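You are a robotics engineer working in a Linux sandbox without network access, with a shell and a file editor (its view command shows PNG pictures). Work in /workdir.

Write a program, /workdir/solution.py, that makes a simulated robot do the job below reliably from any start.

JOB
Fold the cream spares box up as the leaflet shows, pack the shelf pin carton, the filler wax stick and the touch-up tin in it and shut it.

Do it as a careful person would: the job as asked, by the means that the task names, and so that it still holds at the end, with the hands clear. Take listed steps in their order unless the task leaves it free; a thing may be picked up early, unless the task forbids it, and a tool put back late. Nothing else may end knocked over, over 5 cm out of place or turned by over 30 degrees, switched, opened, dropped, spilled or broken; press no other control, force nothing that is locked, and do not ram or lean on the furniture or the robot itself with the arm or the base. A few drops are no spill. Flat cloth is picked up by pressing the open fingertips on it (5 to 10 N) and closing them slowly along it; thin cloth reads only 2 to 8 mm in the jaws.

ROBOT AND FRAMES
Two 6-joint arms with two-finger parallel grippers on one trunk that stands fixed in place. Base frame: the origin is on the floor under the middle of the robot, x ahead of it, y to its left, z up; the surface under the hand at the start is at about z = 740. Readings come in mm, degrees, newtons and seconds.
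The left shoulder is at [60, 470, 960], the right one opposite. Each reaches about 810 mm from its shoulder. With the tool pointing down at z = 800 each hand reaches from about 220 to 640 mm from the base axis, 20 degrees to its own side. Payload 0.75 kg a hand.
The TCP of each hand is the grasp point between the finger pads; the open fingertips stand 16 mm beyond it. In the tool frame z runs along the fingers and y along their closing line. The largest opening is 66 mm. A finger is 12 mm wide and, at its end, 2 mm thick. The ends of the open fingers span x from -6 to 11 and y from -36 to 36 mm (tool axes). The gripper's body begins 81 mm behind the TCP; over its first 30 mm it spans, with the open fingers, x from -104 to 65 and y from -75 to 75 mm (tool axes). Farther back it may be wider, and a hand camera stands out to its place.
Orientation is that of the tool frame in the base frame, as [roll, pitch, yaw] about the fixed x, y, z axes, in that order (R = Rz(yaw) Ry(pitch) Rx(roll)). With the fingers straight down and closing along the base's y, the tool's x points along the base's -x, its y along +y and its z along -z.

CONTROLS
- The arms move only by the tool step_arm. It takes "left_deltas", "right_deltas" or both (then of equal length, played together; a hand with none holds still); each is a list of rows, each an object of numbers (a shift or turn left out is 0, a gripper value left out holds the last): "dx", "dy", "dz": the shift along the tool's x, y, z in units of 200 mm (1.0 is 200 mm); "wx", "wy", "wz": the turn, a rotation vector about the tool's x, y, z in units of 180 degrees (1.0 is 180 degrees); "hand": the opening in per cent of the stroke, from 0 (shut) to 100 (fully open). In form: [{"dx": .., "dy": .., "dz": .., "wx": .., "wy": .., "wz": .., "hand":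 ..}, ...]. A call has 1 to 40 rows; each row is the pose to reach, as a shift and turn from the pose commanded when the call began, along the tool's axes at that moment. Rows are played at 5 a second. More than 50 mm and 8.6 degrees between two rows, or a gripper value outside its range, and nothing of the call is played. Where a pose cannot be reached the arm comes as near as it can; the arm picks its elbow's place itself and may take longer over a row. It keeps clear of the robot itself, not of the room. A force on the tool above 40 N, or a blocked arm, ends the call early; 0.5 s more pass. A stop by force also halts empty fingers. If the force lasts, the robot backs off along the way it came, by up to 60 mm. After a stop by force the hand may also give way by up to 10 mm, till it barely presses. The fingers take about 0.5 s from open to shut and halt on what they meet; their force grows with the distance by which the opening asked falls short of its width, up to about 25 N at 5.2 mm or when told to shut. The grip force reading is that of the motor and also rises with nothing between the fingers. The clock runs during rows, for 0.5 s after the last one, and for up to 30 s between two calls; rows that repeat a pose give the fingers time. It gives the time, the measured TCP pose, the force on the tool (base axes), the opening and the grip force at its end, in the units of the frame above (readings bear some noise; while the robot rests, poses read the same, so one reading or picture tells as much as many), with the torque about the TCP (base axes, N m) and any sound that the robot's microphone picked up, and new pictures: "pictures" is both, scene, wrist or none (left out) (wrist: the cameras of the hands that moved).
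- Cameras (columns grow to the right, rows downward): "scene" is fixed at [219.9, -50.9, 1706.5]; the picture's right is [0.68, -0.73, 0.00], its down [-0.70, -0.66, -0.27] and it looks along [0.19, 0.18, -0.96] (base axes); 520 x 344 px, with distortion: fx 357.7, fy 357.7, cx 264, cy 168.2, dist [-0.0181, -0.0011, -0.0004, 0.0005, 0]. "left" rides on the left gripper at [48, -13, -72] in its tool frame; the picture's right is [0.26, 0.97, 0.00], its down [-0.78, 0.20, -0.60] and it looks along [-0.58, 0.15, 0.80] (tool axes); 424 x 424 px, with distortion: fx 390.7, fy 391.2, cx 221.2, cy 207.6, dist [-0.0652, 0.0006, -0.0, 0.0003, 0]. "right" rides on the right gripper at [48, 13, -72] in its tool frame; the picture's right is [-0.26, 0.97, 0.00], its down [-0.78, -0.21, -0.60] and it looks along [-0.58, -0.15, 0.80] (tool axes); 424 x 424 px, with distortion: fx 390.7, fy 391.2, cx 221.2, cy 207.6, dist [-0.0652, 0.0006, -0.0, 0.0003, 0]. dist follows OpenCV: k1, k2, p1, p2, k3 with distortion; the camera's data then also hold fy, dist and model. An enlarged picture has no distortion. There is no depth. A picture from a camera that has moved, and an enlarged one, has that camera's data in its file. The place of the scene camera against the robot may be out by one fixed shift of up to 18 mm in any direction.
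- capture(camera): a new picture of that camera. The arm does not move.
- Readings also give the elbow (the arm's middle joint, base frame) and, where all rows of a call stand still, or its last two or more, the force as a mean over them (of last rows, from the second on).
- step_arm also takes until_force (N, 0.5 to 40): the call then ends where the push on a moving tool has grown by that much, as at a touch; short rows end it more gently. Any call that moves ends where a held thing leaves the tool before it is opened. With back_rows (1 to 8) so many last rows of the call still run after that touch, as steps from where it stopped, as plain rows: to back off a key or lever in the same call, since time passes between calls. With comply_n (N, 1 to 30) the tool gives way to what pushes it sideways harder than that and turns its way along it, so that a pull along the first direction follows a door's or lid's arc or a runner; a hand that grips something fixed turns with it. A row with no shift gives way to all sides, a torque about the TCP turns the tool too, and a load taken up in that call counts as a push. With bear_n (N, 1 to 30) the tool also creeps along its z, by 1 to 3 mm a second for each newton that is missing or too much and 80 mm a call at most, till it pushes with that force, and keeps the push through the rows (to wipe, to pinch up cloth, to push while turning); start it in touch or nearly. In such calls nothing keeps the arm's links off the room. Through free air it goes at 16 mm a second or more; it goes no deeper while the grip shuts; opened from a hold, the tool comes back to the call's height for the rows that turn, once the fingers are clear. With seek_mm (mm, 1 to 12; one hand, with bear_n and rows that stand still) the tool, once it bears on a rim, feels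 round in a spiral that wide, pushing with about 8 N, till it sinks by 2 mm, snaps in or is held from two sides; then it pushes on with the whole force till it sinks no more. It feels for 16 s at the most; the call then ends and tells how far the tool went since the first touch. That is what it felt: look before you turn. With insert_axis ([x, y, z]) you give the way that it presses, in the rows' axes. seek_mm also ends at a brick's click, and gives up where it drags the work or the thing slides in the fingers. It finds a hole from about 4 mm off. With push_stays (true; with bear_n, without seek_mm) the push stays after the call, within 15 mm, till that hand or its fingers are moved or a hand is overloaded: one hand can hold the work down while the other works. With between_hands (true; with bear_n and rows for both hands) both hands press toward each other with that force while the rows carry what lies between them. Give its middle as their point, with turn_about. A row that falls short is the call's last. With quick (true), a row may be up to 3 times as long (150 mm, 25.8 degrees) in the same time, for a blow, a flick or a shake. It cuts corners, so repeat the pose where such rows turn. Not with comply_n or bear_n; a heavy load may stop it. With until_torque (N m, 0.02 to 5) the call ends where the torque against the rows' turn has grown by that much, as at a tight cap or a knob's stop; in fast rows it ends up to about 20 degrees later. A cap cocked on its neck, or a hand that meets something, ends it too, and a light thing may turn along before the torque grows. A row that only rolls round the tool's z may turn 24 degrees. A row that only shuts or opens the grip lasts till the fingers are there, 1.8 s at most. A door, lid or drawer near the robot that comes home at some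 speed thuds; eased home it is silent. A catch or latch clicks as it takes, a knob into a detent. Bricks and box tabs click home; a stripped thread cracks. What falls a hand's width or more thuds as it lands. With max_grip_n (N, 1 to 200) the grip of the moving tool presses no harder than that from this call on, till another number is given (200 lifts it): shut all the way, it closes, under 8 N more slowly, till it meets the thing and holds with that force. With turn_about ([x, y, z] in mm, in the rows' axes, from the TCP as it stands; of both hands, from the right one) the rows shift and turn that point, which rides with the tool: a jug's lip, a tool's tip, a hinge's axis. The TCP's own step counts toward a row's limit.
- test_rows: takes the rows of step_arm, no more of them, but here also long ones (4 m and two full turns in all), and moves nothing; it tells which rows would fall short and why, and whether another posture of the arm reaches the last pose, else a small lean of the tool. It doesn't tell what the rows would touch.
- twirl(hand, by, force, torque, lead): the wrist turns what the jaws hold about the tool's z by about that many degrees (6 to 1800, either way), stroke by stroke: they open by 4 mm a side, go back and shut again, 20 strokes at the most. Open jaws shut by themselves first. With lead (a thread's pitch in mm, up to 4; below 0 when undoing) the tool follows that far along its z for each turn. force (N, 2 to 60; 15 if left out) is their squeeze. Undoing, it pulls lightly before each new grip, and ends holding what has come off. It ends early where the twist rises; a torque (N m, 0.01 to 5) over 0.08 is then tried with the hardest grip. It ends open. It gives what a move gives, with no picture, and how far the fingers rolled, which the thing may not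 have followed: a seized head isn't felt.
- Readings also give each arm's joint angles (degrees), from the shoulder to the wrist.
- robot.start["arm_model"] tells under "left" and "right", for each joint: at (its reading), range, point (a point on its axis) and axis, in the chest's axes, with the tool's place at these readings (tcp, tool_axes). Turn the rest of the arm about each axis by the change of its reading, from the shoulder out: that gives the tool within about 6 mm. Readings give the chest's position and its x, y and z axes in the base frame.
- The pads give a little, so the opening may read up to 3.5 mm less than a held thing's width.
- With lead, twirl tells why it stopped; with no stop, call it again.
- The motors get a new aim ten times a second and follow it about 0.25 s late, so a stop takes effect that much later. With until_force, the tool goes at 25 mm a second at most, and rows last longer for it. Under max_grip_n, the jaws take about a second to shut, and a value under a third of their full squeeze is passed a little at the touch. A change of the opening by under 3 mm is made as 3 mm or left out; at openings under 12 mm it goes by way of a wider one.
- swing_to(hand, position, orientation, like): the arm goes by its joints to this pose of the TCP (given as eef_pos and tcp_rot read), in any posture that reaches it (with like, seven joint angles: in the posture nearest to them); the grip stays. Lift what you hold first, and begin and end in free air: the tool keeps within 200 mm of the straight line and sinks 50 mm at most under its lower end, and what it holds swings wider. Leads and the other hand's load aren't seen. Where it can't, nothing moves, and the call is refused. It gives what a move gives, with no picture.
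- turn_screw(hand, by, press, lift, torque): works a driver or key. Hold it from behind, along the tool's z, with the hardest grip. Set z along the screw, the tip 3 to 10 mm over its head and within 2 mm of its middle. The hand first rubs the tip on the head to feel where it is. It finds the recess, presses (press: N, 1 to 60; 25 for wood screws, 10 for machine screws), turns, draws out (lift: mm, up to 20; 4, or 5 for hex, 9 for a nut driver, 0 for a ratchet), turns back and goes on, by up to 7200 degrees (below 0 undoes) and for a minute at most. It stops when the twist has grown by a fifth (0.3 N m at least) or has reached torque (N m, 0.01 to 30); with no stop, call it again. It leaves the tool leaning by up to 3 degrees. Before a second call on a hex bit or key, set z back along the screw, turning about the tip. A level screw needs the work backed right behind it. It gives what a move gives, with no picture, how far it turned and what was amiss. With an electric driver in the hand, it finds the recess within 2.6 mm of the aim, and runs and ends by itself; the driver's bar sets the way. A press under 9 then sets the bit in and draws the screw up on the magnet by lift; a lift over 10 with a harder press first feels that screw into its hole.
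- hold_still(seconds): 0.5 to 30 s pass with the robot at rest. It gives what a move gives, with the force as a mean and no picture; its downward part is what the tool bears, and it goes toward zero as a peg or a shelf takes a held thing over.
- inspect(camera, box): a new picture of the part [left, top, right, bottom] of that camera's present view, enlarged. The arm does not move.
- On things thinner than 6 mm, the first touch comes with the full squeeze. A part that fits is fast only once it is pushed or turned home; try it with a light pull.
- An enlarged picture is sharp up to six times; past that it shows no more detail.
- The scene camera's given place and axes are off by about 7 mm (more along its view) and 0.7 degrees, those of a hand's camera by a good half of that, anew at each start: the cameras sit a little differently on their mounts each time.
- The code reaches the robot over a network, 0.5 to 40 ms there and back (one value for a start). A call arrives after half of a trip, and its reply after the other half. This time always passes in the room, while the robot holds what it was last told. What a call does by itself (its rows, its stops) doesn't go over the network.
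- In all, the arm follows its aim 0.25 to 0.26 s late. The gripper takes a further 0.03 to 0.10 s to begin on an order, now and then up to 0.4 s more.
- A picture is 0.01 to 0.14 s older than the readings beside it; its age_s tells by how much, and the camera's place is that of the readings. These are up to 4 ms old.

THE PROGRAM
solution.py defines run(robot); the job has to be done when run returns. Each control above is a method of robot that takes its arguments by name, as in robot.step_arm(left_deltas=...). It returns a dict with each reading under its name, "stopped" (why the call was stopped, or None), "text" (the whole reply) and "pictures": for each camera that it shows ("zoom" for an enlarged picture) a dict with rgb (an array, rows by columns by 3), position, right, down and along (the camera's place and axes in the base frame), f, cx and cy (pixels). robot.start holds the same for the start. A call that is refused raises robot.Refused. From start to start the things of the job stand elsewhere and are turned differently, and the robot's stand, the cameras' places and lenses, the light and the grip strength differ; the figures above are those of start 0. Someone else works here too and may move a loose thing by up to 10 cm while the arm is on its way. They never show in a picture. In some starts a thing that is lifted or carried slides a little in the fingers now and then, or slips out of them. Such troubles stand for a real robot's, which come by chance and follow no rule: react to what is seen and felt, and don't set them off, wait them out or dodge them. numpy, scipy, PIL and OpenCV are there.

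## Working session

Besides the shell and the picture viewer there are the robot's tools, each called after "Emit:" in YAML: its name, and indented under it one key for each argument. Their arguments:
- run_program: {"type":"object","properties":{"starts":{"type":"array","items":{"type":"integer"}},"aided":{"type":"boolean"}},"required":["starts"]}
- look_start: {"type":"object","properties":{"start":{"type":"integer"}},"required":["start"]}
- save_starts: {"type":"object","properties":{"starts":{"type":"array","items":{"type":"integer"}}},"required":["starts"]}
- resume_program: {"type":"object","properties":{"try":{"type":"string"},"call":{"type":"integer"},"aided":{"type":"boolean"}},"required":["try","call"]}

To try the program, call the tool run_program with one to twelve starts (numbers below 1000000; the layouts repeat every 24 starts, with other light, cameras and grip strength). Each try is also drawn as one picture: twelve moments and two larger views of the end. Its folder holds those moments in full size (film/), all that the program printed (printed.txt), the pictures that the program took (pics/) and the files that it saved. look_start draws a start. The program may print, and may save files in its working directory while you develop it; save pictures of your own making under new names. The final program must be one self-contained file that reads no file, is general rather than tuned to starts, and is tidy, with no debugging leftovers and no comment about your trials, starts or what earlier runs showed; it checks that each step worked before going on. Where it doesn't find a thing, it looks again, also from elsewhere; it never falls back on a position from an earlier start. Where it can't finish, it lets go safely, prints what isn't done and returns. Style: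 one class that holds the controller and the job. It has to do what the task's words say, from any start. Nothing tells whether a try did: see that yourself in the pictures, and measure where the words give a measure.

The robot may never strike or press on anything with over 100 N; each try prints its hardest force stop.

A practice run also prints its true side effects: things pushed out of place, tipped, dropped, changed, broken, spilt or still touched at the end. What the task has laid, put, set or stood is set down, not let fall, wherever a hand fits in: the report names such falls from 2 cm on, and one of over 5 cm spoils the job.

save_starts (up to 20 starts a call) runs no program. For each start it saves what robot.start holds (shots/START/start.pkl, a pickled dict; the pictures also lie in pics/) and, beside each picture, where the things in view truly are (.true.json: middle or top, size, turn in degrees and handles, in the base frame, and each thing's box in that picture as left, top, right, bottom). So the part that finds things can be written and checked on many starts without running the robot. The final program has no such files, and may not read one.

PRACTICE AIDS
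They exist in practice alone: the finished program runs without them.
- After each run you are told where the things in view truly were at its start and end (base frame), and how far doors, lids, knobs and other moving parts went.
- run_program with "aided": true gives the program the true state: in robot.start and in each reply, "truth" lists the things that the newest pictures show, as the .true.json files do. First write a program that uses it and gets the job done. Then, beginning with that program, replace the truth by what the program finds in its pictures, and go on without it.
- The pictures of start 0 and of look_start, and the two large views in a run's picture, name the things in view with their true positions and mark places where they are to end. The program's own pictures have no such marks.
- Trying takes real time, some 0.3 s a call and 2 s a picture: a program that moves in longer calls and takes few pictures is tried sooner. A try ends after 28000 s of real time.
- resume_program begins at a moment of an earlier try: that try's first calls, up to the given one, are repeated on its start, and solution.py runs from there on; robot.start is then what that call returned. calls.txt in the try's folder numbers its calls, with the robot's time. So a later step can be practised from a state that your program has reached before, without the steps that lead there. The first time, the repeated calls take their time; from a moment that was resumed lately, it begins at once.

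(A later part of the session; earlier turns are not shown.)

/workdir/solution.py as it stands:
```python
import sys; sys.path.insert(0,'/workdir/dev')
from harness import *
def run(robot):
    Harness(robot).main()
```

Emit:
run_program:
  starts: [321,5001,5011,358,317,5015]
  aided: true

```text
start 321: the program ran to its end; ended at 1118 s after 758 calls; force stops 0; side effects: none; picture: runs/094_start321/film.png
truly, at the start (base frame, mm): cream spares box middle [229.0, 44.0, 741.0], turned -95.0 degrees; shelf pin carton middle [328.0, 294.0, 749.0], turned 118.0 degrees; cream spares box inside top [233.0, 44.0, 743.0], turned -95.0 degrees; filler wax stick middle [424.0, 280.0, 748.0], turned 172.0 degrees; touch-up tin middle [448.0, -238.0, 750.0], turned -93.0 degrees; cream spares box left lid wing middle [406.0, 132.0, 741.0], turned to 0.0 degrees (shut 90.0, open 0.0); cream spares box left back ear middle [322.0, 150.0, 741.0], turned to 0.0 degrees (shut 90.0, open 0.0); cream spares box right back ear middle [301.0, -77.0, 741.0], turned to 0.0 degrees (shut 90.0, open 0.0); cream spares box left inner wall middle [247.0, 234.0, 741.0], turned to 0.0 degrees (shut 90.0, open 0.0); cream spares box right outer wall middle [217.0, -79.0, 741.0], turned to -0.0 degrees (shut 90.0, open 0.0); cream spares box right wall top middle [214.0, -113.0, 741.0], turned to 0.0 degrees (shut 90.0, open 0.0); cream spares box left wall top middle [243.0, 201.0, 741.0], turned to 0.0 degrees (shut 90.0, open 0.0); cream spares box right lid wing middle [386.0, -76.0, 741.0], turned to 0.0 degrees (shut 90.0, open 0.0); cream spares box back wall middle [313.0, 36.0, 741.0], turned to -0.0 degrees (shut 90.0, open 0.0); cream spares box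 right inner wall middle [211.0, -146.0, 741.0], turned to 0.0 degrees (shut 90.0, open 0.0); cream spares box left outer wall middle [240.0, 168.0, 741.0], turned to -0.0 degrees (shut 90.0, open 0.0)
truly, at the end (base frame, mm): cream spares box middle [365.0, 16.0, 741.0], turned -80.0 degrees; shelf pin carton middle [407.0, 428.0, 749.0], turned 84.0 degrees; cream spares box inside top [369.0, 17.0, 743.0], turned -80.0 degrees; filler wax stick middle [424.0, 280.0, 748.0], turned 172.0 degrees; touch-up tin middle [413.0, -339.0, 750.0], turned -73.0 degrees; cream spares box left lid wing middle [405.0, 130.0, 855.0], turned to 0.0 degrees (shut 90.0, open 0.0); cream spares box right inner wall middle [390.0, -122.0, 825.0], turned to 9.8 degrees (shut 90.0, open 0.0); cream spares box right wall top middle [389.0, -115.0, 792.0], turned to 18.1 degrees (shut 90.0, open 0.0); cream spares box right lid wing middle [443.0, -76.0, 855.0], turned to -1.5 degrees (shut 90.0, open 0.0); cream spares box left wall top middle [349.0, 105.0, 803.0], turned to 86.8 degrees (shut 90.0, open 0.0); cream spares box left back ear middle [380.0, 111.0, 772.0], turned to 89.5 degrees (shut 90.0, open 0.0); cream spares box left outer wall middle [348.0, 108.0, 772.0], turned to 89.5 degrees (shut 90.0, open 0.0); cream spares box tuck flap middle [427.0, 28.0, 934.0], turned to 0.4 degrees (shut 90.0, open 0.0); cream spares box left inner wall middle [349.0, 101.0, 773.0], turned to 92.5 degrees (shut 90.0, open 0.0); cream spares box right outer wall middle [385.0, -95.0, 765.0], turned to 50.8 degrees (shut 90.0, open 0.0); cream spares box left front ear middle [318.0, 99.0, 771.0], turned to 89.5 degrees (shut 90.0, open 0.0)
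truly, parts that move: cream spares box left lid wing turns from 90 (shut) to 0 (open) degrees: 0 at the start, 0 to 0.1 on the way, 0 at the end; cream spares box left back ear turns from 90 (shut) to 0 (open) degrees: 0 at the start, 0 to 172 on the way, 89.5 at the end; cream spares box right back ear turns from 90 (shut) to 0 (open) degrees: 0 at the start, 0 to 172 on the way, 102.6 at the end; cream spares box left inner wall turns from 90 (shut) to 0 (open) degrees: 0 at the start, 0 to 106.7 on the way, 92.5 at the end; cream spares box right outer wall turns from 90 (shut) to 0 (open) degrees: -0 at the start, -0.1 to 90.8 on the way, 50.8 at the end; cream spares box right wall top turns from 90 (shut) to 0 (open) degrees: 0 at the start, 0 to 41.6 on the way, 18.1 at the end; cream spares box left wall top turns from 90 (shut) to 0 (open) degrees: 0 at the start, 0 to 96.6 on the way, 86.8 at the end; cream spares box right lid wing turns from 90 (shut) to 0 (open) degrees: 0 at the start, -2.3 to 0 on the way, -1.5 at the end
Trouble while trying to lock the right side: a pose was out of reach
Trouble while trying to lock the right side: the box does not look as it should
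Trouble while trying to lock the right side: the box does not look as it should
Trouble while trying to lock the right side: the box does not look as it should
Trouble while trying to lock the right side: the box does not look as it should
Trouble while trying to lock the right side: the box does not look as it should
Stopped: the box does not look as it should. Not done: lock the right side; straighten the box; pack the shelf pin carton; pack the filler wax stick; pack the touch-up tin; straighten the box; fold the tuck flap; fold the left lid wing; fold the right lid wing; straighten the box; tuck the lid in; press the lid shut.

start 5001: the program ran to its end; ended at 1141 s after 789 calls; force stops 0; side effects: none; picture: runs/094_start5001/film.png
truly, at the start (base frame, mm): cream spares box middle [229.0, 44.0, 741.0], turned -95.0 degrees; shelf pin carton middle [328.0, 294.0, 749.0], turned 118.0 degrees; cream spares box inside top [233.0, 44.0, 743.0], turned -95.0 degrees; filler wax stick middle [424.0, 280.0, 748.0], turned 172.0 degrees; touch-up tin middle [448.0, -238.0, 750.0], turned -93.0 degrees; cream spares box right lid wing middle [386.0, -76.0, 741.0], turned to 0.0 degrees (shut 90.0, open 0.0); cream spares box right back ear middle [301.0, -77.0, 741.0], turned to 0.0 degrees (shut 90.0, open 0.0); cream spares box lid middle [395.0, 28.0, 741.0], turned to -0.0 degrees (shut 90.0, open 0.0); cream spares box back wall middle [313.0, 36.0, 741.0], turned to -0.0 degrees (shut 90.0, open 0.0); cream spares box tuck flap middle [474.0, 21.0, 741.0], turned to -0.0 degrees (shut 90.0, open 0.0); cream spares box right outer wall middle [217.0, -79.0, 741.0], turned to -0.0 degrees (shut 90.0, open 0.0); cream spares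 box right wall top middle [214.0, -113.0, 741.0], turned to 0.0 degrees (shut 90.0, open 0.0); cream spares box right inner wall middle [211.0, -146.0, 741.0], turned to 0.0 degrees (shut 90.0, open 0.0); cream spares box left lid wing middle [406.0, 132.0, 741.0], turned to 0.0 degrees (shut 90.0, open 0.0); cream spares box left back ear middle [322.0, 150.0, 741.0], turned to 0.0 degrees (shut 90.0, open 0.0); cream spares box front wall middle [145.0, 52.0, 741.0], turned to -0.0 degrees (shut 90.0, open 0.0)
truly, at the end (base frame, mm): cream spares box middle [361.0, 4.0, 741.0], turned -92.0 degrees; shelf pin carton middle [409.0, 385.0, 749.0], turned 77.0 degrees; cream spares box inside top [365.0, 4.0, 743.0], turned -92.0 degrees; filler wax stick middle [532.0, 307.0, 748.0], turned 70.0 degrees; touch-up tin middle [454.0, -339.0, 750.0], turned -104.0 degrees; cream spares box right inner wall middle [354.0, -142.0, 822.0], turned to 20.0 degrees (shut 90.0, open 0.0); cream spares box right lid wing middle [415.0, -103.0, 855.0], turned to 0.0 degrees (shut 90.0, open 0.0); cream spares box left lid wing middle [424.0, 105.0, 855.0], turned to 0.1 degrees (shut 90.0, open 0.0); cream spares box right wall top middle [355.0, -130.0, 791.0], turned to 1.4 degrees (shut 90.0, open 0.0); cream spares box left wall top middle [365.0, 94.0, 803.0], turned to 87.2 degrees (shut 90.0, open 0.0); cream spares box right outer wall middle [356.0, -109.0, 765.0], turned to 50.5 degrees (shut 90.0, open 0.0); cream spares box left outer wall middle [365.0, 97.0, 772.0], turned to 89.5 degrees (shut 90.0, open 0.0); cream spares box left front ear middle [333.0, 95.0, 771.0], turned to 89.5 degrees (shut 90.0, open 0.0); cream spares box right back ear middle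 [388.0, -87.0, 772.0], turned to 90.0 degrees (shut 90.0, open 0.0); cream spares box left inner wall middle [364.0, 90.0, 773.0], turned to 92.1 degrees (shut 90.0, open 0.0); cream spares box left back ear middle [396.0, 92.0, 772.0], turned to 89.4 degrees (shut 90.0, open 0.0)
truly, parts that move: cream spares box right lid wing turns from 90 (shut) to 0 (open) degrees: 0 at the start, 0 to 0 on the way, 0 at the end; cream spares box right back ear turns from 90 (shut) to 0 (open) degrees: 0 at the start, -0.1 to 172 on the way, 90 at the end; cream spares box lid turns from 90 (shut) to 0 (open) degrees: -0 at the start, -0.3 to -0 on the way, -0.3 at the end; cream spares box back wall turns from 90 (shut) to 0 (open) degrees: -0 at the start, -0 to 87.6 on the way, 87.5 at the end; cream spares box tuck flap turns from 90 (shut) to 0 (open) degrees: -0 at the start, -0 to -0 on the way, -0 at the end; cream spares box right outer wall turns from 90 (shut) to 0 (open) degrees: -0 at the start, -0 to 90.4 on the way, 50.5 at the end; cream spares box right wall top turns from 90 (shut) to 0 (open) degrees: 0 at the start, 0 to 12.8 on the way, 1.4 at the end; cream spares box right inner wall turns from 90 (shut) to 0 (open) degrees: 0 at the start, -0.1 to 39.5 on the way, 20 at the end
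Trouble while trying to lock the right side: the box does not look as it should
Trouble while trying to lock the right side: the box does not look as it should
Trouble while trying to lock the right side: the box does not look as it should
Trouble while trying to lock the right side: the box does not look as it should
Trouble while trying to lock the right side: the box does not look as it should
Trouble while trying to lock the right side: the box does not look as it should
Stopped: the box does not look as it should. Not done: lock the right side; straighten the box; pack the shelf pin carton; pack the filler wax stick; pack the touch-up tin; straighten the box; fold the tuck flap; fold the left lid wing; fold the right lid wing; straighten the box; tuck the lid in; press the lid shut.

start 5011: the program ran to its end; ended at 1485 s after 1124 calls; force stops 0; side effects: none; picture: runs/094_start5011/film.png
truly, at the start (base frame, mm): cream spares box middle [351.0, -137.0, 741.0], turned -94.0 degrees; shelf pin carton middle [322.0, 257.0, 749.0], turned 22.0 degrees; cream spares box inside top [355.0, -137.0, 743.0], turned -94.0 degrees; filler wax stick middle [484.0, 173.0, 748.0], turned 98.0 degrees; touch-up tin middle [396.0, -415.0, 750.0], turned 165.0 degrees; cream spares box left inner wall middle [365.0, 54.0, 741.0], turned to 0.0 degrees (shut 90.0, open 0.0); cream spares box left wall top middle [363.0, 20.0, 741.0], turned to 0.0 degrees (shut 90.0, open 0.0); cream spares box left outer wall middle [360.0, -13.0, 741.0], turned to -0.0 degrees (shut 90.0, open 0.0); cream spares box left front ear middle [277.0, -17.0, 741.0], turned to -0.0 degrees (shut 90.0, open 0.0); cream spares box left back ear middle [442.0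, -30.0, 741.0], turned to 0.0 degrees (shut 90.0, open 0.0); cream spares box right outer wall middle [342.0, -261.0, 741.0], turned to -0.0 degrees (shut 90.0, open 0.0); cream spares box right wall top middle [339.0, -294.0, 741.0], turned to 0.0 degrees (shut 90.0, open 0.0); cream spares box right back ear middle [425.0, -257.0, 741.0], turned to 0.0 degrees (shut 90.0, open 0.0); cream spares box front wall middle [267.0, -131.0, 741.0], turned to 0.0 degrees (shut 90.0, open 0.0); cream spares box right front ear middle [260.0, -244.0, 741.0], turned to -0.0 degrees (shut 90.0, open 0.0); cream spares box left lid wing middle [526.0, -45.0, 741.0], turned to 0.0 degrees (shut 90.0, open 0.0)
truly, at the end (base frame, mm): cream spares box middle [348.0, 6.0, 741.0], turned -91.0 degrees; shelf pin carton middle [355.0, 45.0, 752.0], turned -1.0 degrees; cream spares box inside top [352.0, 6.0, 743.0], turned -91.0 degrees; filler wax stick middle [488.0, 344.0, 748.0], turned 74.0 degrees; touch-up tin middle [396.0, -415.0, 750.0], turned 165.0 degrees; cream spares box left lid wing middle [406.0, 109.0, 855.0], turned to 0.0 degrees (shut 90.0, open 0.0); cream spares box right lid wing middle [400.0, -99.0, 855.0], turned to 0.0 degrees (shut 90.0, open 0.0); cream spares box left wall top middle [350.0, 97.0, 803.0], turned to 86.9 degrees (shut 90.0, open 0.0); cream spares box right wall top middle [345.0, -84.0, 803.0], turned to 87.6 degrees (shut 90.0, open 0.0); cream spares box left outer wall middle [350.0, 100.0, 772.0], turned to 89.5 degrees (shut 90.0, open 0.0); cream spares box left back ear middle [380.0, 96.0, 771.0], turned to 89.5 degrees (shut 90.0, open 0.0); cream spares box left inner wall middle [350.0, 93.0, 773.0], turned to 92.4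 degrees (shut 90.0, open 0.0); cream spares box left front ear middle [319.0, 97.0, 771.0], turned to 89.5 degrees (shut 90.0, open 0.0); cream spares box right outer wall middle [345.0, -87.0, 772.0], turned to 89.6 degrees (shut 90.0, open 0.0); cream spares box right back ear middle [376.0, -84.0, 771.0], turned to 89.8 degrees (shut 90.0, open 0.0); cream spares box right inner wall middle [346.0, -80.0, 773.0], turned to 91.7 degrees (shut 90.0, open 0.0)
truly, parts that move: cream spares box left inner wall turns from 90 (shut) to 0 (open) degrees: 0 at the start, 0 to 107.7 on the way, 92.4 at the end; cream spares box left wall top turns from 90 (shut) to 0 (open) degrees: 0 at the start, 0 to 97.6 on the way, 86.9 at the end; cream spares box left outer wall turns from 90 (shut) to 0 (open) degrees: -0 at the start, -0 to 91 on the way, 89.5 at the end; cream spares box left front ear turns from 90 (shut) to 0 (open) degrees: -0 at the start, -23.9 to 170.5 on the way, 89.5 at the end; cream spares box left back ear turns from 90 (shut) to 0 (open) degrees: 0 at the start, -0.1 to 172 on the way, 89.5 at the end; cream spares box right outer wall turns from 90 (shut) to 0 (open) degrees: -0 at the start, -0 to 90.5 on the way, 89.6 at the end; cream spares box right wall top turns from 90 (shut) to 0 (open) degrees: 0 at the start, 0 to 98.8 on the way, 87.6 at the end; cream spares box right back ear turns from 90 (shut) to 0 (open) degrees: 0 at the start, -0.1 to 172 on the way, 89.8 at the end
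Trouble while trying to lock the right side: the box does not look as it should
Trouble while trying to pack the shelf pin carton: the shelf pin carton is nowhere to be seen
Trouble while trying to pack the shelf pin carton: the shelf pin carton is nowhere to be seen
Trouble while trying to pack the shelf pin carton: the shelf pin carton is nowhere to be seen
Trouble while trying to pack the shelf pin carton: the shelf pin carton is nowhere to be seen
Trouble while trying to pack the shelf pin carton: the shelf pin carton is nowhere to be seen
Stopped: could not pack the shelf pin carton. Not done: pack the shelf pin carton; pack the filler wax stick; pack the touch-up tin; straighten the box; fold the tuck flap; fold the left lid wing; fold the right lid wing; straighten the box; tuck the lid in; press the lid shut.

start 358: the program ran to its end; ended at 1458 s after 944 calls; force stops 0; side effects: none; picture: runs/094_start358/film.png
truly, at the start (base frame, mm): cream spares box middle [301.0, -66.0, 741.0], turned -113.0 degrees; shelf pin carton middle [512.0, 86.0, 749.0], turned 69.0 degrees; cream spares box inside top [305.0, -68.0, 743.0], turned -113.0 degrees; filler wax stick middle [438.0, 330.0, 748.0], turned -161.0 degrees; touch-up tin middle [255.0, -349.0, 750.0], turned -15.0 degrees; cream spares box right lid wing middle [416.0, -228.0, 741.0], turned to 0.0 degrees (shut 90.0, open 0.0); cream spares box left wall top middle [362.0, 79.0, 741.0], turned to 0.0 degrees (shut 90.0, open 0.0); cream spares box left inner wall middle [375.0, 110.0, 741.0], turned to 0.0 degrees (shut 90.0, open 0.0); cream spares box left outer wall middle [349.0, 48.0, 741.0], turned to -0.0 degrees (shut 90.0, open 0.0); cream spares box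 left front ear middle [269.0, 71.0, 741.0], turned to -0.0 degrees (shut 90.0, open 0.0); cream spares box lid middle [456.0, -131.0, 741.0], turned to -0.0 degrees (shut 90.0, open 0.0); cream spares box tuck flap middle [529.0, -162.0, 741.0], turned to -0.0 degrees (shut 90.0, open 0.0); cream spares box left back ear middle [422.0, 6.0, 741.0], turned to 0.0 degrees (shut 90.0, open 0.0); cream spares box back wall middle [379.0, -99.0, 741.0], turned to -0.0 degrees (shut 90.0, open 0.0); cream spares box front wall middle [224.0, -34.0, 741.0], turned to 0.0 degrees (shut 90.0, open 0.0); cream spares box right outer wall middle [253.0, -181.0, 741.0], turned to -0.0 degrees (shut 90.0, open 0.0)
truly, at the end (base frame, mm): cream spares box middle [344.0, 5.0, 741.0], turned -93.0 degrees; cream spares box left wall top middle [348.0, 96.0, 803.0], turned to 87.8 degrees (shut 90.0, open 0.0); cream spares box right wall top middle [340.0, -85.0, 803.0], turned to 88.0 degrees (shut 90.0, open 0.0); cream spares box left outer wall middle [348.0, 99.0, 772.0], turned to 89.5 degrees (shut 90.0, open 0.0); cream spares box left inner wall middle [348.0, 92.0, 773.0], turned to 91.6 degrees (shut 90.0, open 0.0); cream spares box left lid wing middle [348.0, 87.0, 778.0], turned to 91.8 degrees (shut 90.0, open 0.0); cream spares box right outer wall middle [340.0, -88.0, 772.0], turned to 89.6 degrees (shut 90.0, open 0.0); cream spares box right inner wall middle [340.0, -81.0, 773.0], turned to 91.4 degrees (shut 90.0, open 0.0); cream spares box right lid wing middle [341.0, -76.0, 778.0], turned to 92.1 degrees (shut 90.0, open 0.0); cream spares box lid middle [344.0, 5.0, 800.0], turned to 91.5 degrees (shut 90.0, open 0.0); cream spares box back wall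 middle [397.0, 3.0, 772.0], turned to 91.1 degrees (shut 90.0, open 0.0); cream spares box front wall middle [289.0, 8.0, 772.0], turned to 89.3 degrees (shut 90.0, open 0.0); cream spares box tuck flap middle [292.0, 8.0, 771.0], turned to 88.1 degrees (shut 90.0, open 0.0)
truly, parts that move: cream spares box right lid wing turns from 90 (shut) to 0 (open) degrees: 0 at the start, 0 to 155.1 on the way, 92.1 at the end; cream spares box left wall top turns from 90 (shut) to 0 (open) degrees: 0 at the start, 0 to 98.5 on the way, 87.8 at the end; cream spares box left inner wall turns from 90 (shut) to 0 (open) degrees: 0 at the start, 0 to 108.6 on the way, 91.6 at the end; cream spares box left outer wall turns from 90 (shut) to 0 (open) degrees: -0 at the start, -0 to 90.7 on the way, 89.5 at the end; cream spares box left front ear turns from 90 (shut) to 0 (open) degrees: -0 at the start, -26.9 to 167.1 on the way, 89.5 at the end; cream spares box lid turns from 90 (shut) to 0 (open) degrees: -0 at the start, -1.8 to 91.5 on the way, 91.5 at the end; cream spares box tuck flap turns from 90 (shut) to 0 (open) degrees: -0 at the start, -0 to 113.5 on the way, 88.1 at the end; cream spares box left back ear turns from 90 (shut) to 0 (open) degrees: 0 at the start, 0 to 172 on the way, 89.5 at the end
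The box is folded, packed and shut.

start 317: the program ran to its end; ended at 1331 s after 876 calls; force stops 0; side effects: none; picture: runs/094_start317/film.png
truly, at the start (base frame, mm): cream spares box middle [311.0, 2.0, 741.0], turned -81.0 degrees; shelf pin carton middle [371.0, 314.0, 749.0], turned -5.0 degrees; cream spares box inside top [315.0, 3.0, 743.0], turned -81.0 degrees; filler wax stick middle [212.0, 380.0, 748.0], turned 9.0 degrees; cream spares box left inner wall middle [282.0, 191.0, 741.0], turned to 0.0 degrees (shut 90.0, open 0.0); cream spares box left back ear middle [376.0, 127.0, 741.0], turned to 0.0 degrees (shut 90.0, open 0.0); cream spares box left wall top middle [287.0, 159.0, 741.0], turned to 0.0 degrees (shut 90.0, open 0.0); cream spares box left outer wall middle [292.0, 125.0, 741.0], turned to -0.0 degrees (shut 90.0, open 0.0); cream spares box left lid wing middle [461.0, 131.0, 741.0], turned to 0.0 degrees (shut 90.0, open 0.0); cream spares box right outer wall middle [330.0, -120.0, 741.0], turned to -0.0 degrees (shut 90.0, open 0.0); cream spares box right wall top middle [335.0, -154.0, 741.0], turned to 0.0 degrees (shut 90.0, open 0.0); cream spares box right back ear middle [410.0, -97.0, 741.0], turned to 0.0 degrees (shut 90.0, open 0.0); cream spares box right inner wall middle [340.0, -186.0, 741.0], turned to 0.0 degrees (shut 90.0, open 0.0); cream spares box right front ear middle [246.0, -122.0, 741.0], turned to -0.0 degrees (shut 90.0, open 0.0); cream spares box back wall middle [395.0, 15.0, 741.0], turned to -0.0 degrees (shut 90.0, open 0.0); cream spares box left front ear middle [212.0, 102.0, 741.0], turned to -0.0 degrees (shut 90.0, open 0.0)
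truly, at the end (base frame, mm): cream spares box middle [349.0, 2.0, 741.0], turned -93.0 degrees; cream spares box left wall top middle [353.0, 92.0, 803.0], turned to 86.9 degrees (shut 90.0, open 0.0); cream spares box right wall top middle [344.0, -88.0, 802.0], turned to 94.9 degrees (shut 90.0, open 0.0); cream spares box left outer wall middle [354.0, 96.0, 772.0], turned to 89.6 degrees (shut 90.0, open 0.0); cream spares box left inner wall middle [353.0, 88.0, 773.0], turned to 92.5 degrees (shut 90.0, open 0.0); cream spares box left lid wing middle [354.0, 83.0, 778.0], turned to 92.2 degrees (shut 90.0, open 0.0); cream spares box right outer wall middle [344.0, -91.0, 772.0], turned to 89.6 degrees (shut 90.0, open 0.0); cream spares box right inner wall middle [344.0, -85.0, 772.0], turned to 85.5 degrees (shut 90.0, open 0.0); cream spares box right lid wing middle [346.0, -79.0, 778.0], turned to 90.9 degrees (shut 90.0, open 0.0); cream spares box right front ear middle [314.0, -86.0, 771.0], turned to 89.8 degrees (shut 90.0, open 0.0); cream spares box lid middle [349.0, 2.0, 800.0], turned to 91.5 degrees (shut 90.0, open 0.0); cream spares box back wall middle [402.0, -1.0, 772.0], turned to 91.1 degrees (shut 90.0, open 0.0); cream spares box front wall middle [295.0, 5.0, 772.0], turned to 89.3 degrees (shut 90.0, open 0.0); cream spares box tuck flap middle [298.0, 5.0, 771.0], turned to 88.1 degrees (shut 90.0, open 0.0)
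truly, parts that move: cream spares box left inner wall turns from 90 (shut) to 0 (open) degrees: 0 at the start, 0 to 109.3 on the way, 92.5 at the end; cream spares box left back ear turns from 90 (shut) to 0 (open) degrees: 0 at the start, 0 to 172 on the way, 89.5 at the end; cream spares box left wall top turns from 90 (shut) to 0 (open) degrees: 0 at the start, 0 to 94.6 on the way, 86.9 at the end; cream spares box left outer wall turns from 90 (shut) to 0 (open) degrees: -0 at the start, -0 to 91.2 on the way, 89.6 at the end; cream spares box left lid wing turns from 90 (shut) to 0 (open) degrees: 0 at the start, 0 to 155.4 on the way, 92.2 at the end; cream spares box right outer wall turns from 90 (shut) to 0 (open) degrees: -0 at the start, -0 to 90.4 on the way, 89.6 at the end; cream spares box right wall top turns from 90 (shut) to 0 (open) degrees: 0 at the start, 0 to 98 on the way, 94.9 at the end; cream spares box right back ear turns from 90 (shut) to 0 (open) degrees: 0 at the start, 0 to 172 on the way, 89.9 at the end
The box is folded, packed and shut.

start 5015: the program ran to its end; ended at 1410 s after 929 calls; force stops 0; side effects: none; picture: runs/094_start5015/film.png
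truly, at the start (base frame, mm): cream spares box middle [315.0, 25.0, 741.0], turned -122.0 degrees; shelf pin carton middle [257.0, 312.0, 749.0], turned -82.0 degrees; cream spares box inside top [319.0, 23.0, 743.0], turned -122.0 degrees; filler wax stick middle [343.0, 335.0, 748.0], turned 14.0 degrees; touch-up tin middle [301.0, -244.0, 750.0], turned 160.0 degrees; cream spares box left inner wall middle [418.0, 186.0, 741.0], turned to 0.0 degrees (shut 90.0, open 0.0); cream spares box left wall top middle [400.0, 158.0, 741.0], turned to 0.0 degrees (shut 90.0, open 0.0); cream spares box left outer wall middle [382.0, 129.0, 741.0], turned to -0.0 degrees (shut 90.0, open 0.0); cream spares box right outer wall middle [249.0, -80.0, 741.0], turned to -0.0 degrees (shut 90.0, open 0.0); cream spares box left front ear middle [306.0, 165.0, 741.0], turned to -0.0 degrees (shut 90.0, open 0.0); cream spares box right wall top middle [230.0, -108.0, 741.0], turned to 0.0 degrees (shut 90.0, open 0.0); cream spares box right back ear middle [324.0, -116.0, 741.0], turned to 0.0 degrees (shut 90.0, open 0.0); cream spares box right front ear middle [184.0, -26.0, 741.0], turned to -0.0 degrees (shut 90.0, open 0.0); cream spares box back wall middle [387.0, -21.0, 741.0], turned to -0.0 degrees (shut 90.0, open 0.0); cream spares box right inner wall middle [213.0, -136.0, 741.0], turned to 0.0 degrees (shut 90.0, open 0.0); cream spares box front wall middle [244.0, 70.0, 741.0], turned to 0.0 degrees (shut 90.0, open 0.0)
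truly, at the end (base frame, mm): cream spares box middle [358.0, -3.0, 741.0], turned -99.0 degrees; cream spares box left wall top middle [373.0, 86.0, 803.0], turned to 85.9 degrees (shut 90.0, open 0.0); cream spares box right wall top middle [344.0, -92.0, 803.0], turned to 88.9 degrees (shut 90.0, open 0.0); cream spares box left outer wall middle [373.0, 89.0, 772.0], turned to 89.6 degrees (shut 90.0, open 0.0); cream spares box right outer wall middle [343.0, -95.0, 772.0], turned to 89.6 degrees (shut 90.0, open 0.0); cream spares box left front ear middle [343.0, 91.0, 771.0], turned to 89.5 degrees (shut 90.0, open 0.0); cream spares box left inner wall middle [372.0, 82.0, 773.0], turned to 93.4 degrees (shut 90.0, open 0.0); cream spares box right inner wall middle [344.0, -88.0, 773.0], turned to 90.4 degrees (shut 90.0, open 0.0); cream spares box right lid wing middle [346.0, -84.0, 778.0], turned to 91.7 degrees (shut 90.0, open 0.0); cream spares box left lid wing middle [372.0, 77.0, 778.0], turned to 91.9 degrees (shut 90.0, open 0.0); cream spares box lid middle [359.0, -3.0, 800.0], turned to 91.5 degrees (shut 90.0, open 0.0); cream spares box back wall middle [411.0, -12.0, 772.0], turned to 91.0 degrees (shut 90.0, open 0.0); cream spares box front wall middle [305.0, 6.0, 772.0], turned to 89.3 degrees (shut 90.0, open 0.0); cream spares box tuck flap middle [308.0, 5.0, 771.0], turned to 88.1 degrees (shut 90.0, open 0.0)
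truly, parts that move: cream spares box left inner wall turns from 90 (shut) to 0 (open) degrees: 0 at the start, 0 to 109.7 on the way, 93.4 at the end; cream spares box left wall top turns from 90 (shut) to 0 (open) degrees: 0 at the start, 0 to 95.2 on the way, 85.9 at the end; cream spares box left outer wall turns from 90 (shut) to 0 (open) degrees: -0 at the start, -0 to 91.5 on the way, 89.6 at the end; cream spares box right outer wall turns from 90 (shut) to 0 (open) degrees: -0 at the start, -0 to 90.5 on the way, 89.6 at the end; cream spares box left front ear turns from 90 (shut) to 0 (open) degrees: -0 at the start, -27.9 to 172 on the way, 89.5 at the end; cream spares box right wall top turns from 90 (shut) to 0 (open) degrees: 0 at the start, 0 to 98.4 on the way, 88.9 at the end; cream spares box right back ear turns from 90 (shut) to 0 (open) degrees: 0 at the start, -0.1 to 172 on the way, 90 at the end; cream spares box right front ear turns from 90 (shut) to 0 (open) degrees: -0 at the start, -27.9 to 167.6 on the way, 90 at the end
The box is folded, packed and shut.
```

```bash
cd /workdir; for s in 321 5001 5011; do echo == $s; grep -E "\? |! |cal" runs/094_start$s/log.txt | grep -v "click" | cut -c1-150 | head -24; done
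```

```text
== 321
[55 55s] cal 40.98 12 [58.2  1.5 -0.   0.2  0.5  0.4 -0.4 -0.5 -0.1 -5.  -3.6  2.8  0.8  0.4  0.5  0.  -0.1 -0.2 -0.2  0.3  0.6 -1.1  0.8  6.6  2.2  0
[71 74s] ? T shelf pin carton scene 0.24 [-39.3  12.1  78.4]
[72 74s] ? T shelf pin carton scene 0.08 [-377.   309.2   56.4]
[75 77s] ? T shelf pin carton left 0.54 [ 9.2 -0.8 -1.6]
[83 88s] ? T filler wax stick scene 0.47 [-0.5 -7.3  0.4]
[90 98s] ? T touch-up tin scene 0.08 [-329.1  -55.     0. ]
[121 128s] ? T shelf pin carton scene 0.52 [-43.1  -0.9   2.4]
[131 137s] ? T filler wax stick scene 0.51 [-0.5 -7.3  0.4]
[149 161s] ? T touch-up tin right 0.13 [-12.5  -1.6   0. ]
[586 850s] ? V roll_side/locate mis=0.003 [-0.6 -0.1  0.1] LO=51/51 LI=18/10
[656 976s] ? V roll_side/locate mis=0.295 [-0.8 -0.7 -0.1] RO=49/51 RI=24/10
[659 981s] ? V roll_side/locate mis=0.078 [-139.3   11.5    9.1] FW=79/88 RO=13/51 RI=16/10
[663 992s] ! text: fold_side/roll_side ['right hand out of reach, approached as far as the arm can: row 6 (row 6: the arm would meet the other arm; sh
[664 992s] ! REFUSED swing_to roll_side/take_aim/swing it found no way there; nothing moved
[665 992s] ! FAIL Failed('a pose was out of reach') ['fold_side:1443', 'roll_side:1401', 'move:780', 'play:44', 'play:752']
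[679 1009s] ? V is_locked/locate mis=0.082 [-0.4  0.1 -0.3] RO=56/51
[684 1015s] ? V is_locked/locate mis=0.145 [-0.9  0.2 -0.3] RO=56/51
[693 1027s] ? V is_locked/locate mis=0.082 [-0.9  0.2 -0.3] RO=56/51
[698 1034s] ? V is_locked/locate mis=0.145 [-0.9  0.7 -0.5] RO=56/51
[707 1046s] ? V is_locked/locate mis=0.079 [-0.4  0.1 -0.3] RO=56/51
[712 1052s] ? V is_locked/locate mis=0.143 [-0.9  1.2 -0.5] RO=56/51
[721 1064s] ? V is_locked/locate mis=0.077 [-0.4  0.1 -0.3] RO=56/51
[726 1071s] ? V is_locked/locate mis=0.143 [-0.9  0.7 -0.5] RO=56/51
[735 1083s] ? V is_locked/locate mis=0.079 [-0.4  0.1 -0.3] RO=56/51
== 5001
[55 56s] cal 56.61 15 [ 35.9 -13.9  -0.1   0.2   0.7   0.6  -0.2  -0.3  -0.1  -5.   -2.5   1.6   1.4  -0.1   0.5  -0.3  -0.4  -0.3  -0.    0.6   0.6  
[71 74s] ? T shelf pin carton scene 0.26 [-31.1   4.9  88.3]
[78 83s] ? T filler wax stick scene 0.19 [ 26.7  16.3 -85.7]
[79 83s] ? T filler wax stick scene 0.09 [-304.9  354.8   26.3]
[90 98s] ? T touch-up tin scene 0.08 [-433.6 -249.4    0. ]
[127 137s] ? T shelf pin carton scene 0.38 [-31.   -2.8   5.3]
[130 142s] ? T shelf pin carton scene 0.13 [-21.3   3.6   5.3]
[131 142s] ? T shelf pin carton scene 0.08 [-588.8   47.9  -82.7]
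[134 145s] ? T shelf pin carton left 0.42 [11.6 -0.4 87.3]
[146 155s] ? T filler wax stick scene 0.39 [-1.6 44.   0.3]
[149 160s] ? T filler wax stick scene 0.19 [ 26.5  17.8 -83.7]
[150 160s] ? T filler wax stick scene 0.09 [-304.9  354.8   26.3]
[153 163s] ? T filler wax stick left 0.39 [ 4.1 -1.7 -7.7]
[673 966s] ? V raise_flap/locate mis=0.029 [-0.1 -0.1 -0.1]
[684 986s] ? V raise_flap/locate mis=0.025 [-0.2  0.8 -0.2] RI=19/20
[696 1012s] ? V roll_side/locate mis=0.293 [-2.1 -0.1  0.1] RO=51/50 RI=19/20
[699 1017s] ? V roll_side/locate mis=0.169 [-165.1   25.7  -18.5] RO=-10/50 RI=44/20
[699 1017s] ! FAIL Failed('the box does not look as it should') ['fold_side:1443', 'roll_side:1394', 'locate:72', 'locate:1001']
[710 1034s] ? V is_locked/locate mis=0.224 [ 2.2  0.3 -0.2] RO=52/50
[715 1040s] ? V is_locked/locate mis=0.226 [ 0.7  0.3 -0.2] RO=52/50
[724 1052s] ? V is_locked/locate mis=0.222 [ 0.7  0.3 -0.2] RO=52/50
[729 1058s] ? V is_locked/locate mis=0.227 [ 0.7  0.3 -0.2] RO=52/50
[738 1070s] ? V is_locked/locate mis=0.221 [ 0.7 -0.2 -0.2] RO=52/50
[743 1076s] ? V is_locked/locate mis=0.233 [ 0.7  0.3 -0.2] RO=52/50
== 5011
[55 56s] cal 56.97 15 [ 12.5  10.7  -0.   -1.4   1.1   0.6  -0.4  -3.   -0.9  -2.   -6.    3.1 -11.9  -0.1   0.4  -0.5  -0.1  -0.3   0.1   0.    0.5  
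[71 73s] ? T shelf pin carton scene 0.42 [-12.7  -0.3  86. ]
[85 93s] ? T touch-up tin scene 0.08 [ 121.  -445.4    0. ]
[122 133s] ? T shelf pin carton scene 0.5 [8.  0.3 2. ]
[189 201s] ? V is_square/locate mis=0.029 [ 0.4  0.8 -0.1]
[241 269s] ? V is_bent/locate mis=0.025 [ 0.8  0.9 -0.2] LBE=0/0
[592 850s] ? V roll_side/locate mis=0.004 [ 1.3  0.4 -0.2] LO=50/51 LI=20/9
[650 951s] ? V raise_flap/locate mis=0.010 [ 1.   0.2 -0.5] RI=16/7
[662 976s] ? V roll_side/locate mis=0.072 [-0.6 -0.6 -0.6] RO=46/50 RI=0/8
[665 980s] ? V roll_side/locate mis=0.726 [-137.7   32.3  -19.6] RO=4/50 RI=33/8
[665 980s] ! FAIL Failed('the box does not look as it should') ['fold_side:1443', 'roll_side:1394', 'locate:72', 'locate:1001']
[676 998s] ? V is_locked/locate mis=0.034 [-0.   0.8 -0.1] RO=52/50
[684 1012s] ? V roll_side/locate mis=0.035 [-1.6 -0.  -0.1] RO=45/50 RI=2/8
[713 1066s] ? V is_locked/locate mis=0.069 [ 1.   0.8 -0.1] RO=38/90
[718 1071s] ? V is_locked/locate mis=0.057 [ 1.   0.3 -0.1] RO=89/90
[724 1080s] ? V is_square/locate mis=0.025 [ 0.5  0.8 -0.1]
[729 1083s] ? V is_packed/locate mis=0.025 [ 0.5  0.8 -0.1]
[754 1112s] ? V is_packed/locate mis=0.026 [-0.2  0.8 -0. ]
[759 1118s] ? T shelf pin carton left 0.07 [-79.9 -18.4  89. ]
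[762 1122s] ? T shelf pin carton scene 0.06 [-70.9  64.3  -1. ]
[765 1126s] ? T shelf pin carton scene 0.08 [-44.6  84.7  89. ]
[766 1126s] ? T shelf pin carton scene 0.08 [ 200.9 -304.4   31. ]
[769 1129s] ? T shelf pin carton left 0.08 [ 47.7 430.9 -27. ]
[773 1133s] ? T shelf pin carton left 0.08 [ 51.7 292.5 -25. ]
```

```bash
cd /workdir && cp dev/final_080.py solution.py && wc -l dev/parts/*.py && ls runs | tail -20
```

```text
  203 dev/parts/1_arm.py
  156 dev/parts/2_box.py
  270 dev/parts/3_pictures.py
  235 dev/parts/4_control.py
  176 dev/parts/5_sight.py
  130 dev/parts/6_things.py
  356 dev/parts/7_fold.py
   57 dev/parts/8_run.py
 1583 total
082_start2411
082_start2415
082_start2416
082_start2417
082_start2418
082_start2419
082_start2421
082_start2422
082_start2423
083_start2421
084_start2421
085_start2421
086_start2421
087_start2421
094_start317
094_start321
094_start358
094_start5001
094_start5011
094_start5015
```

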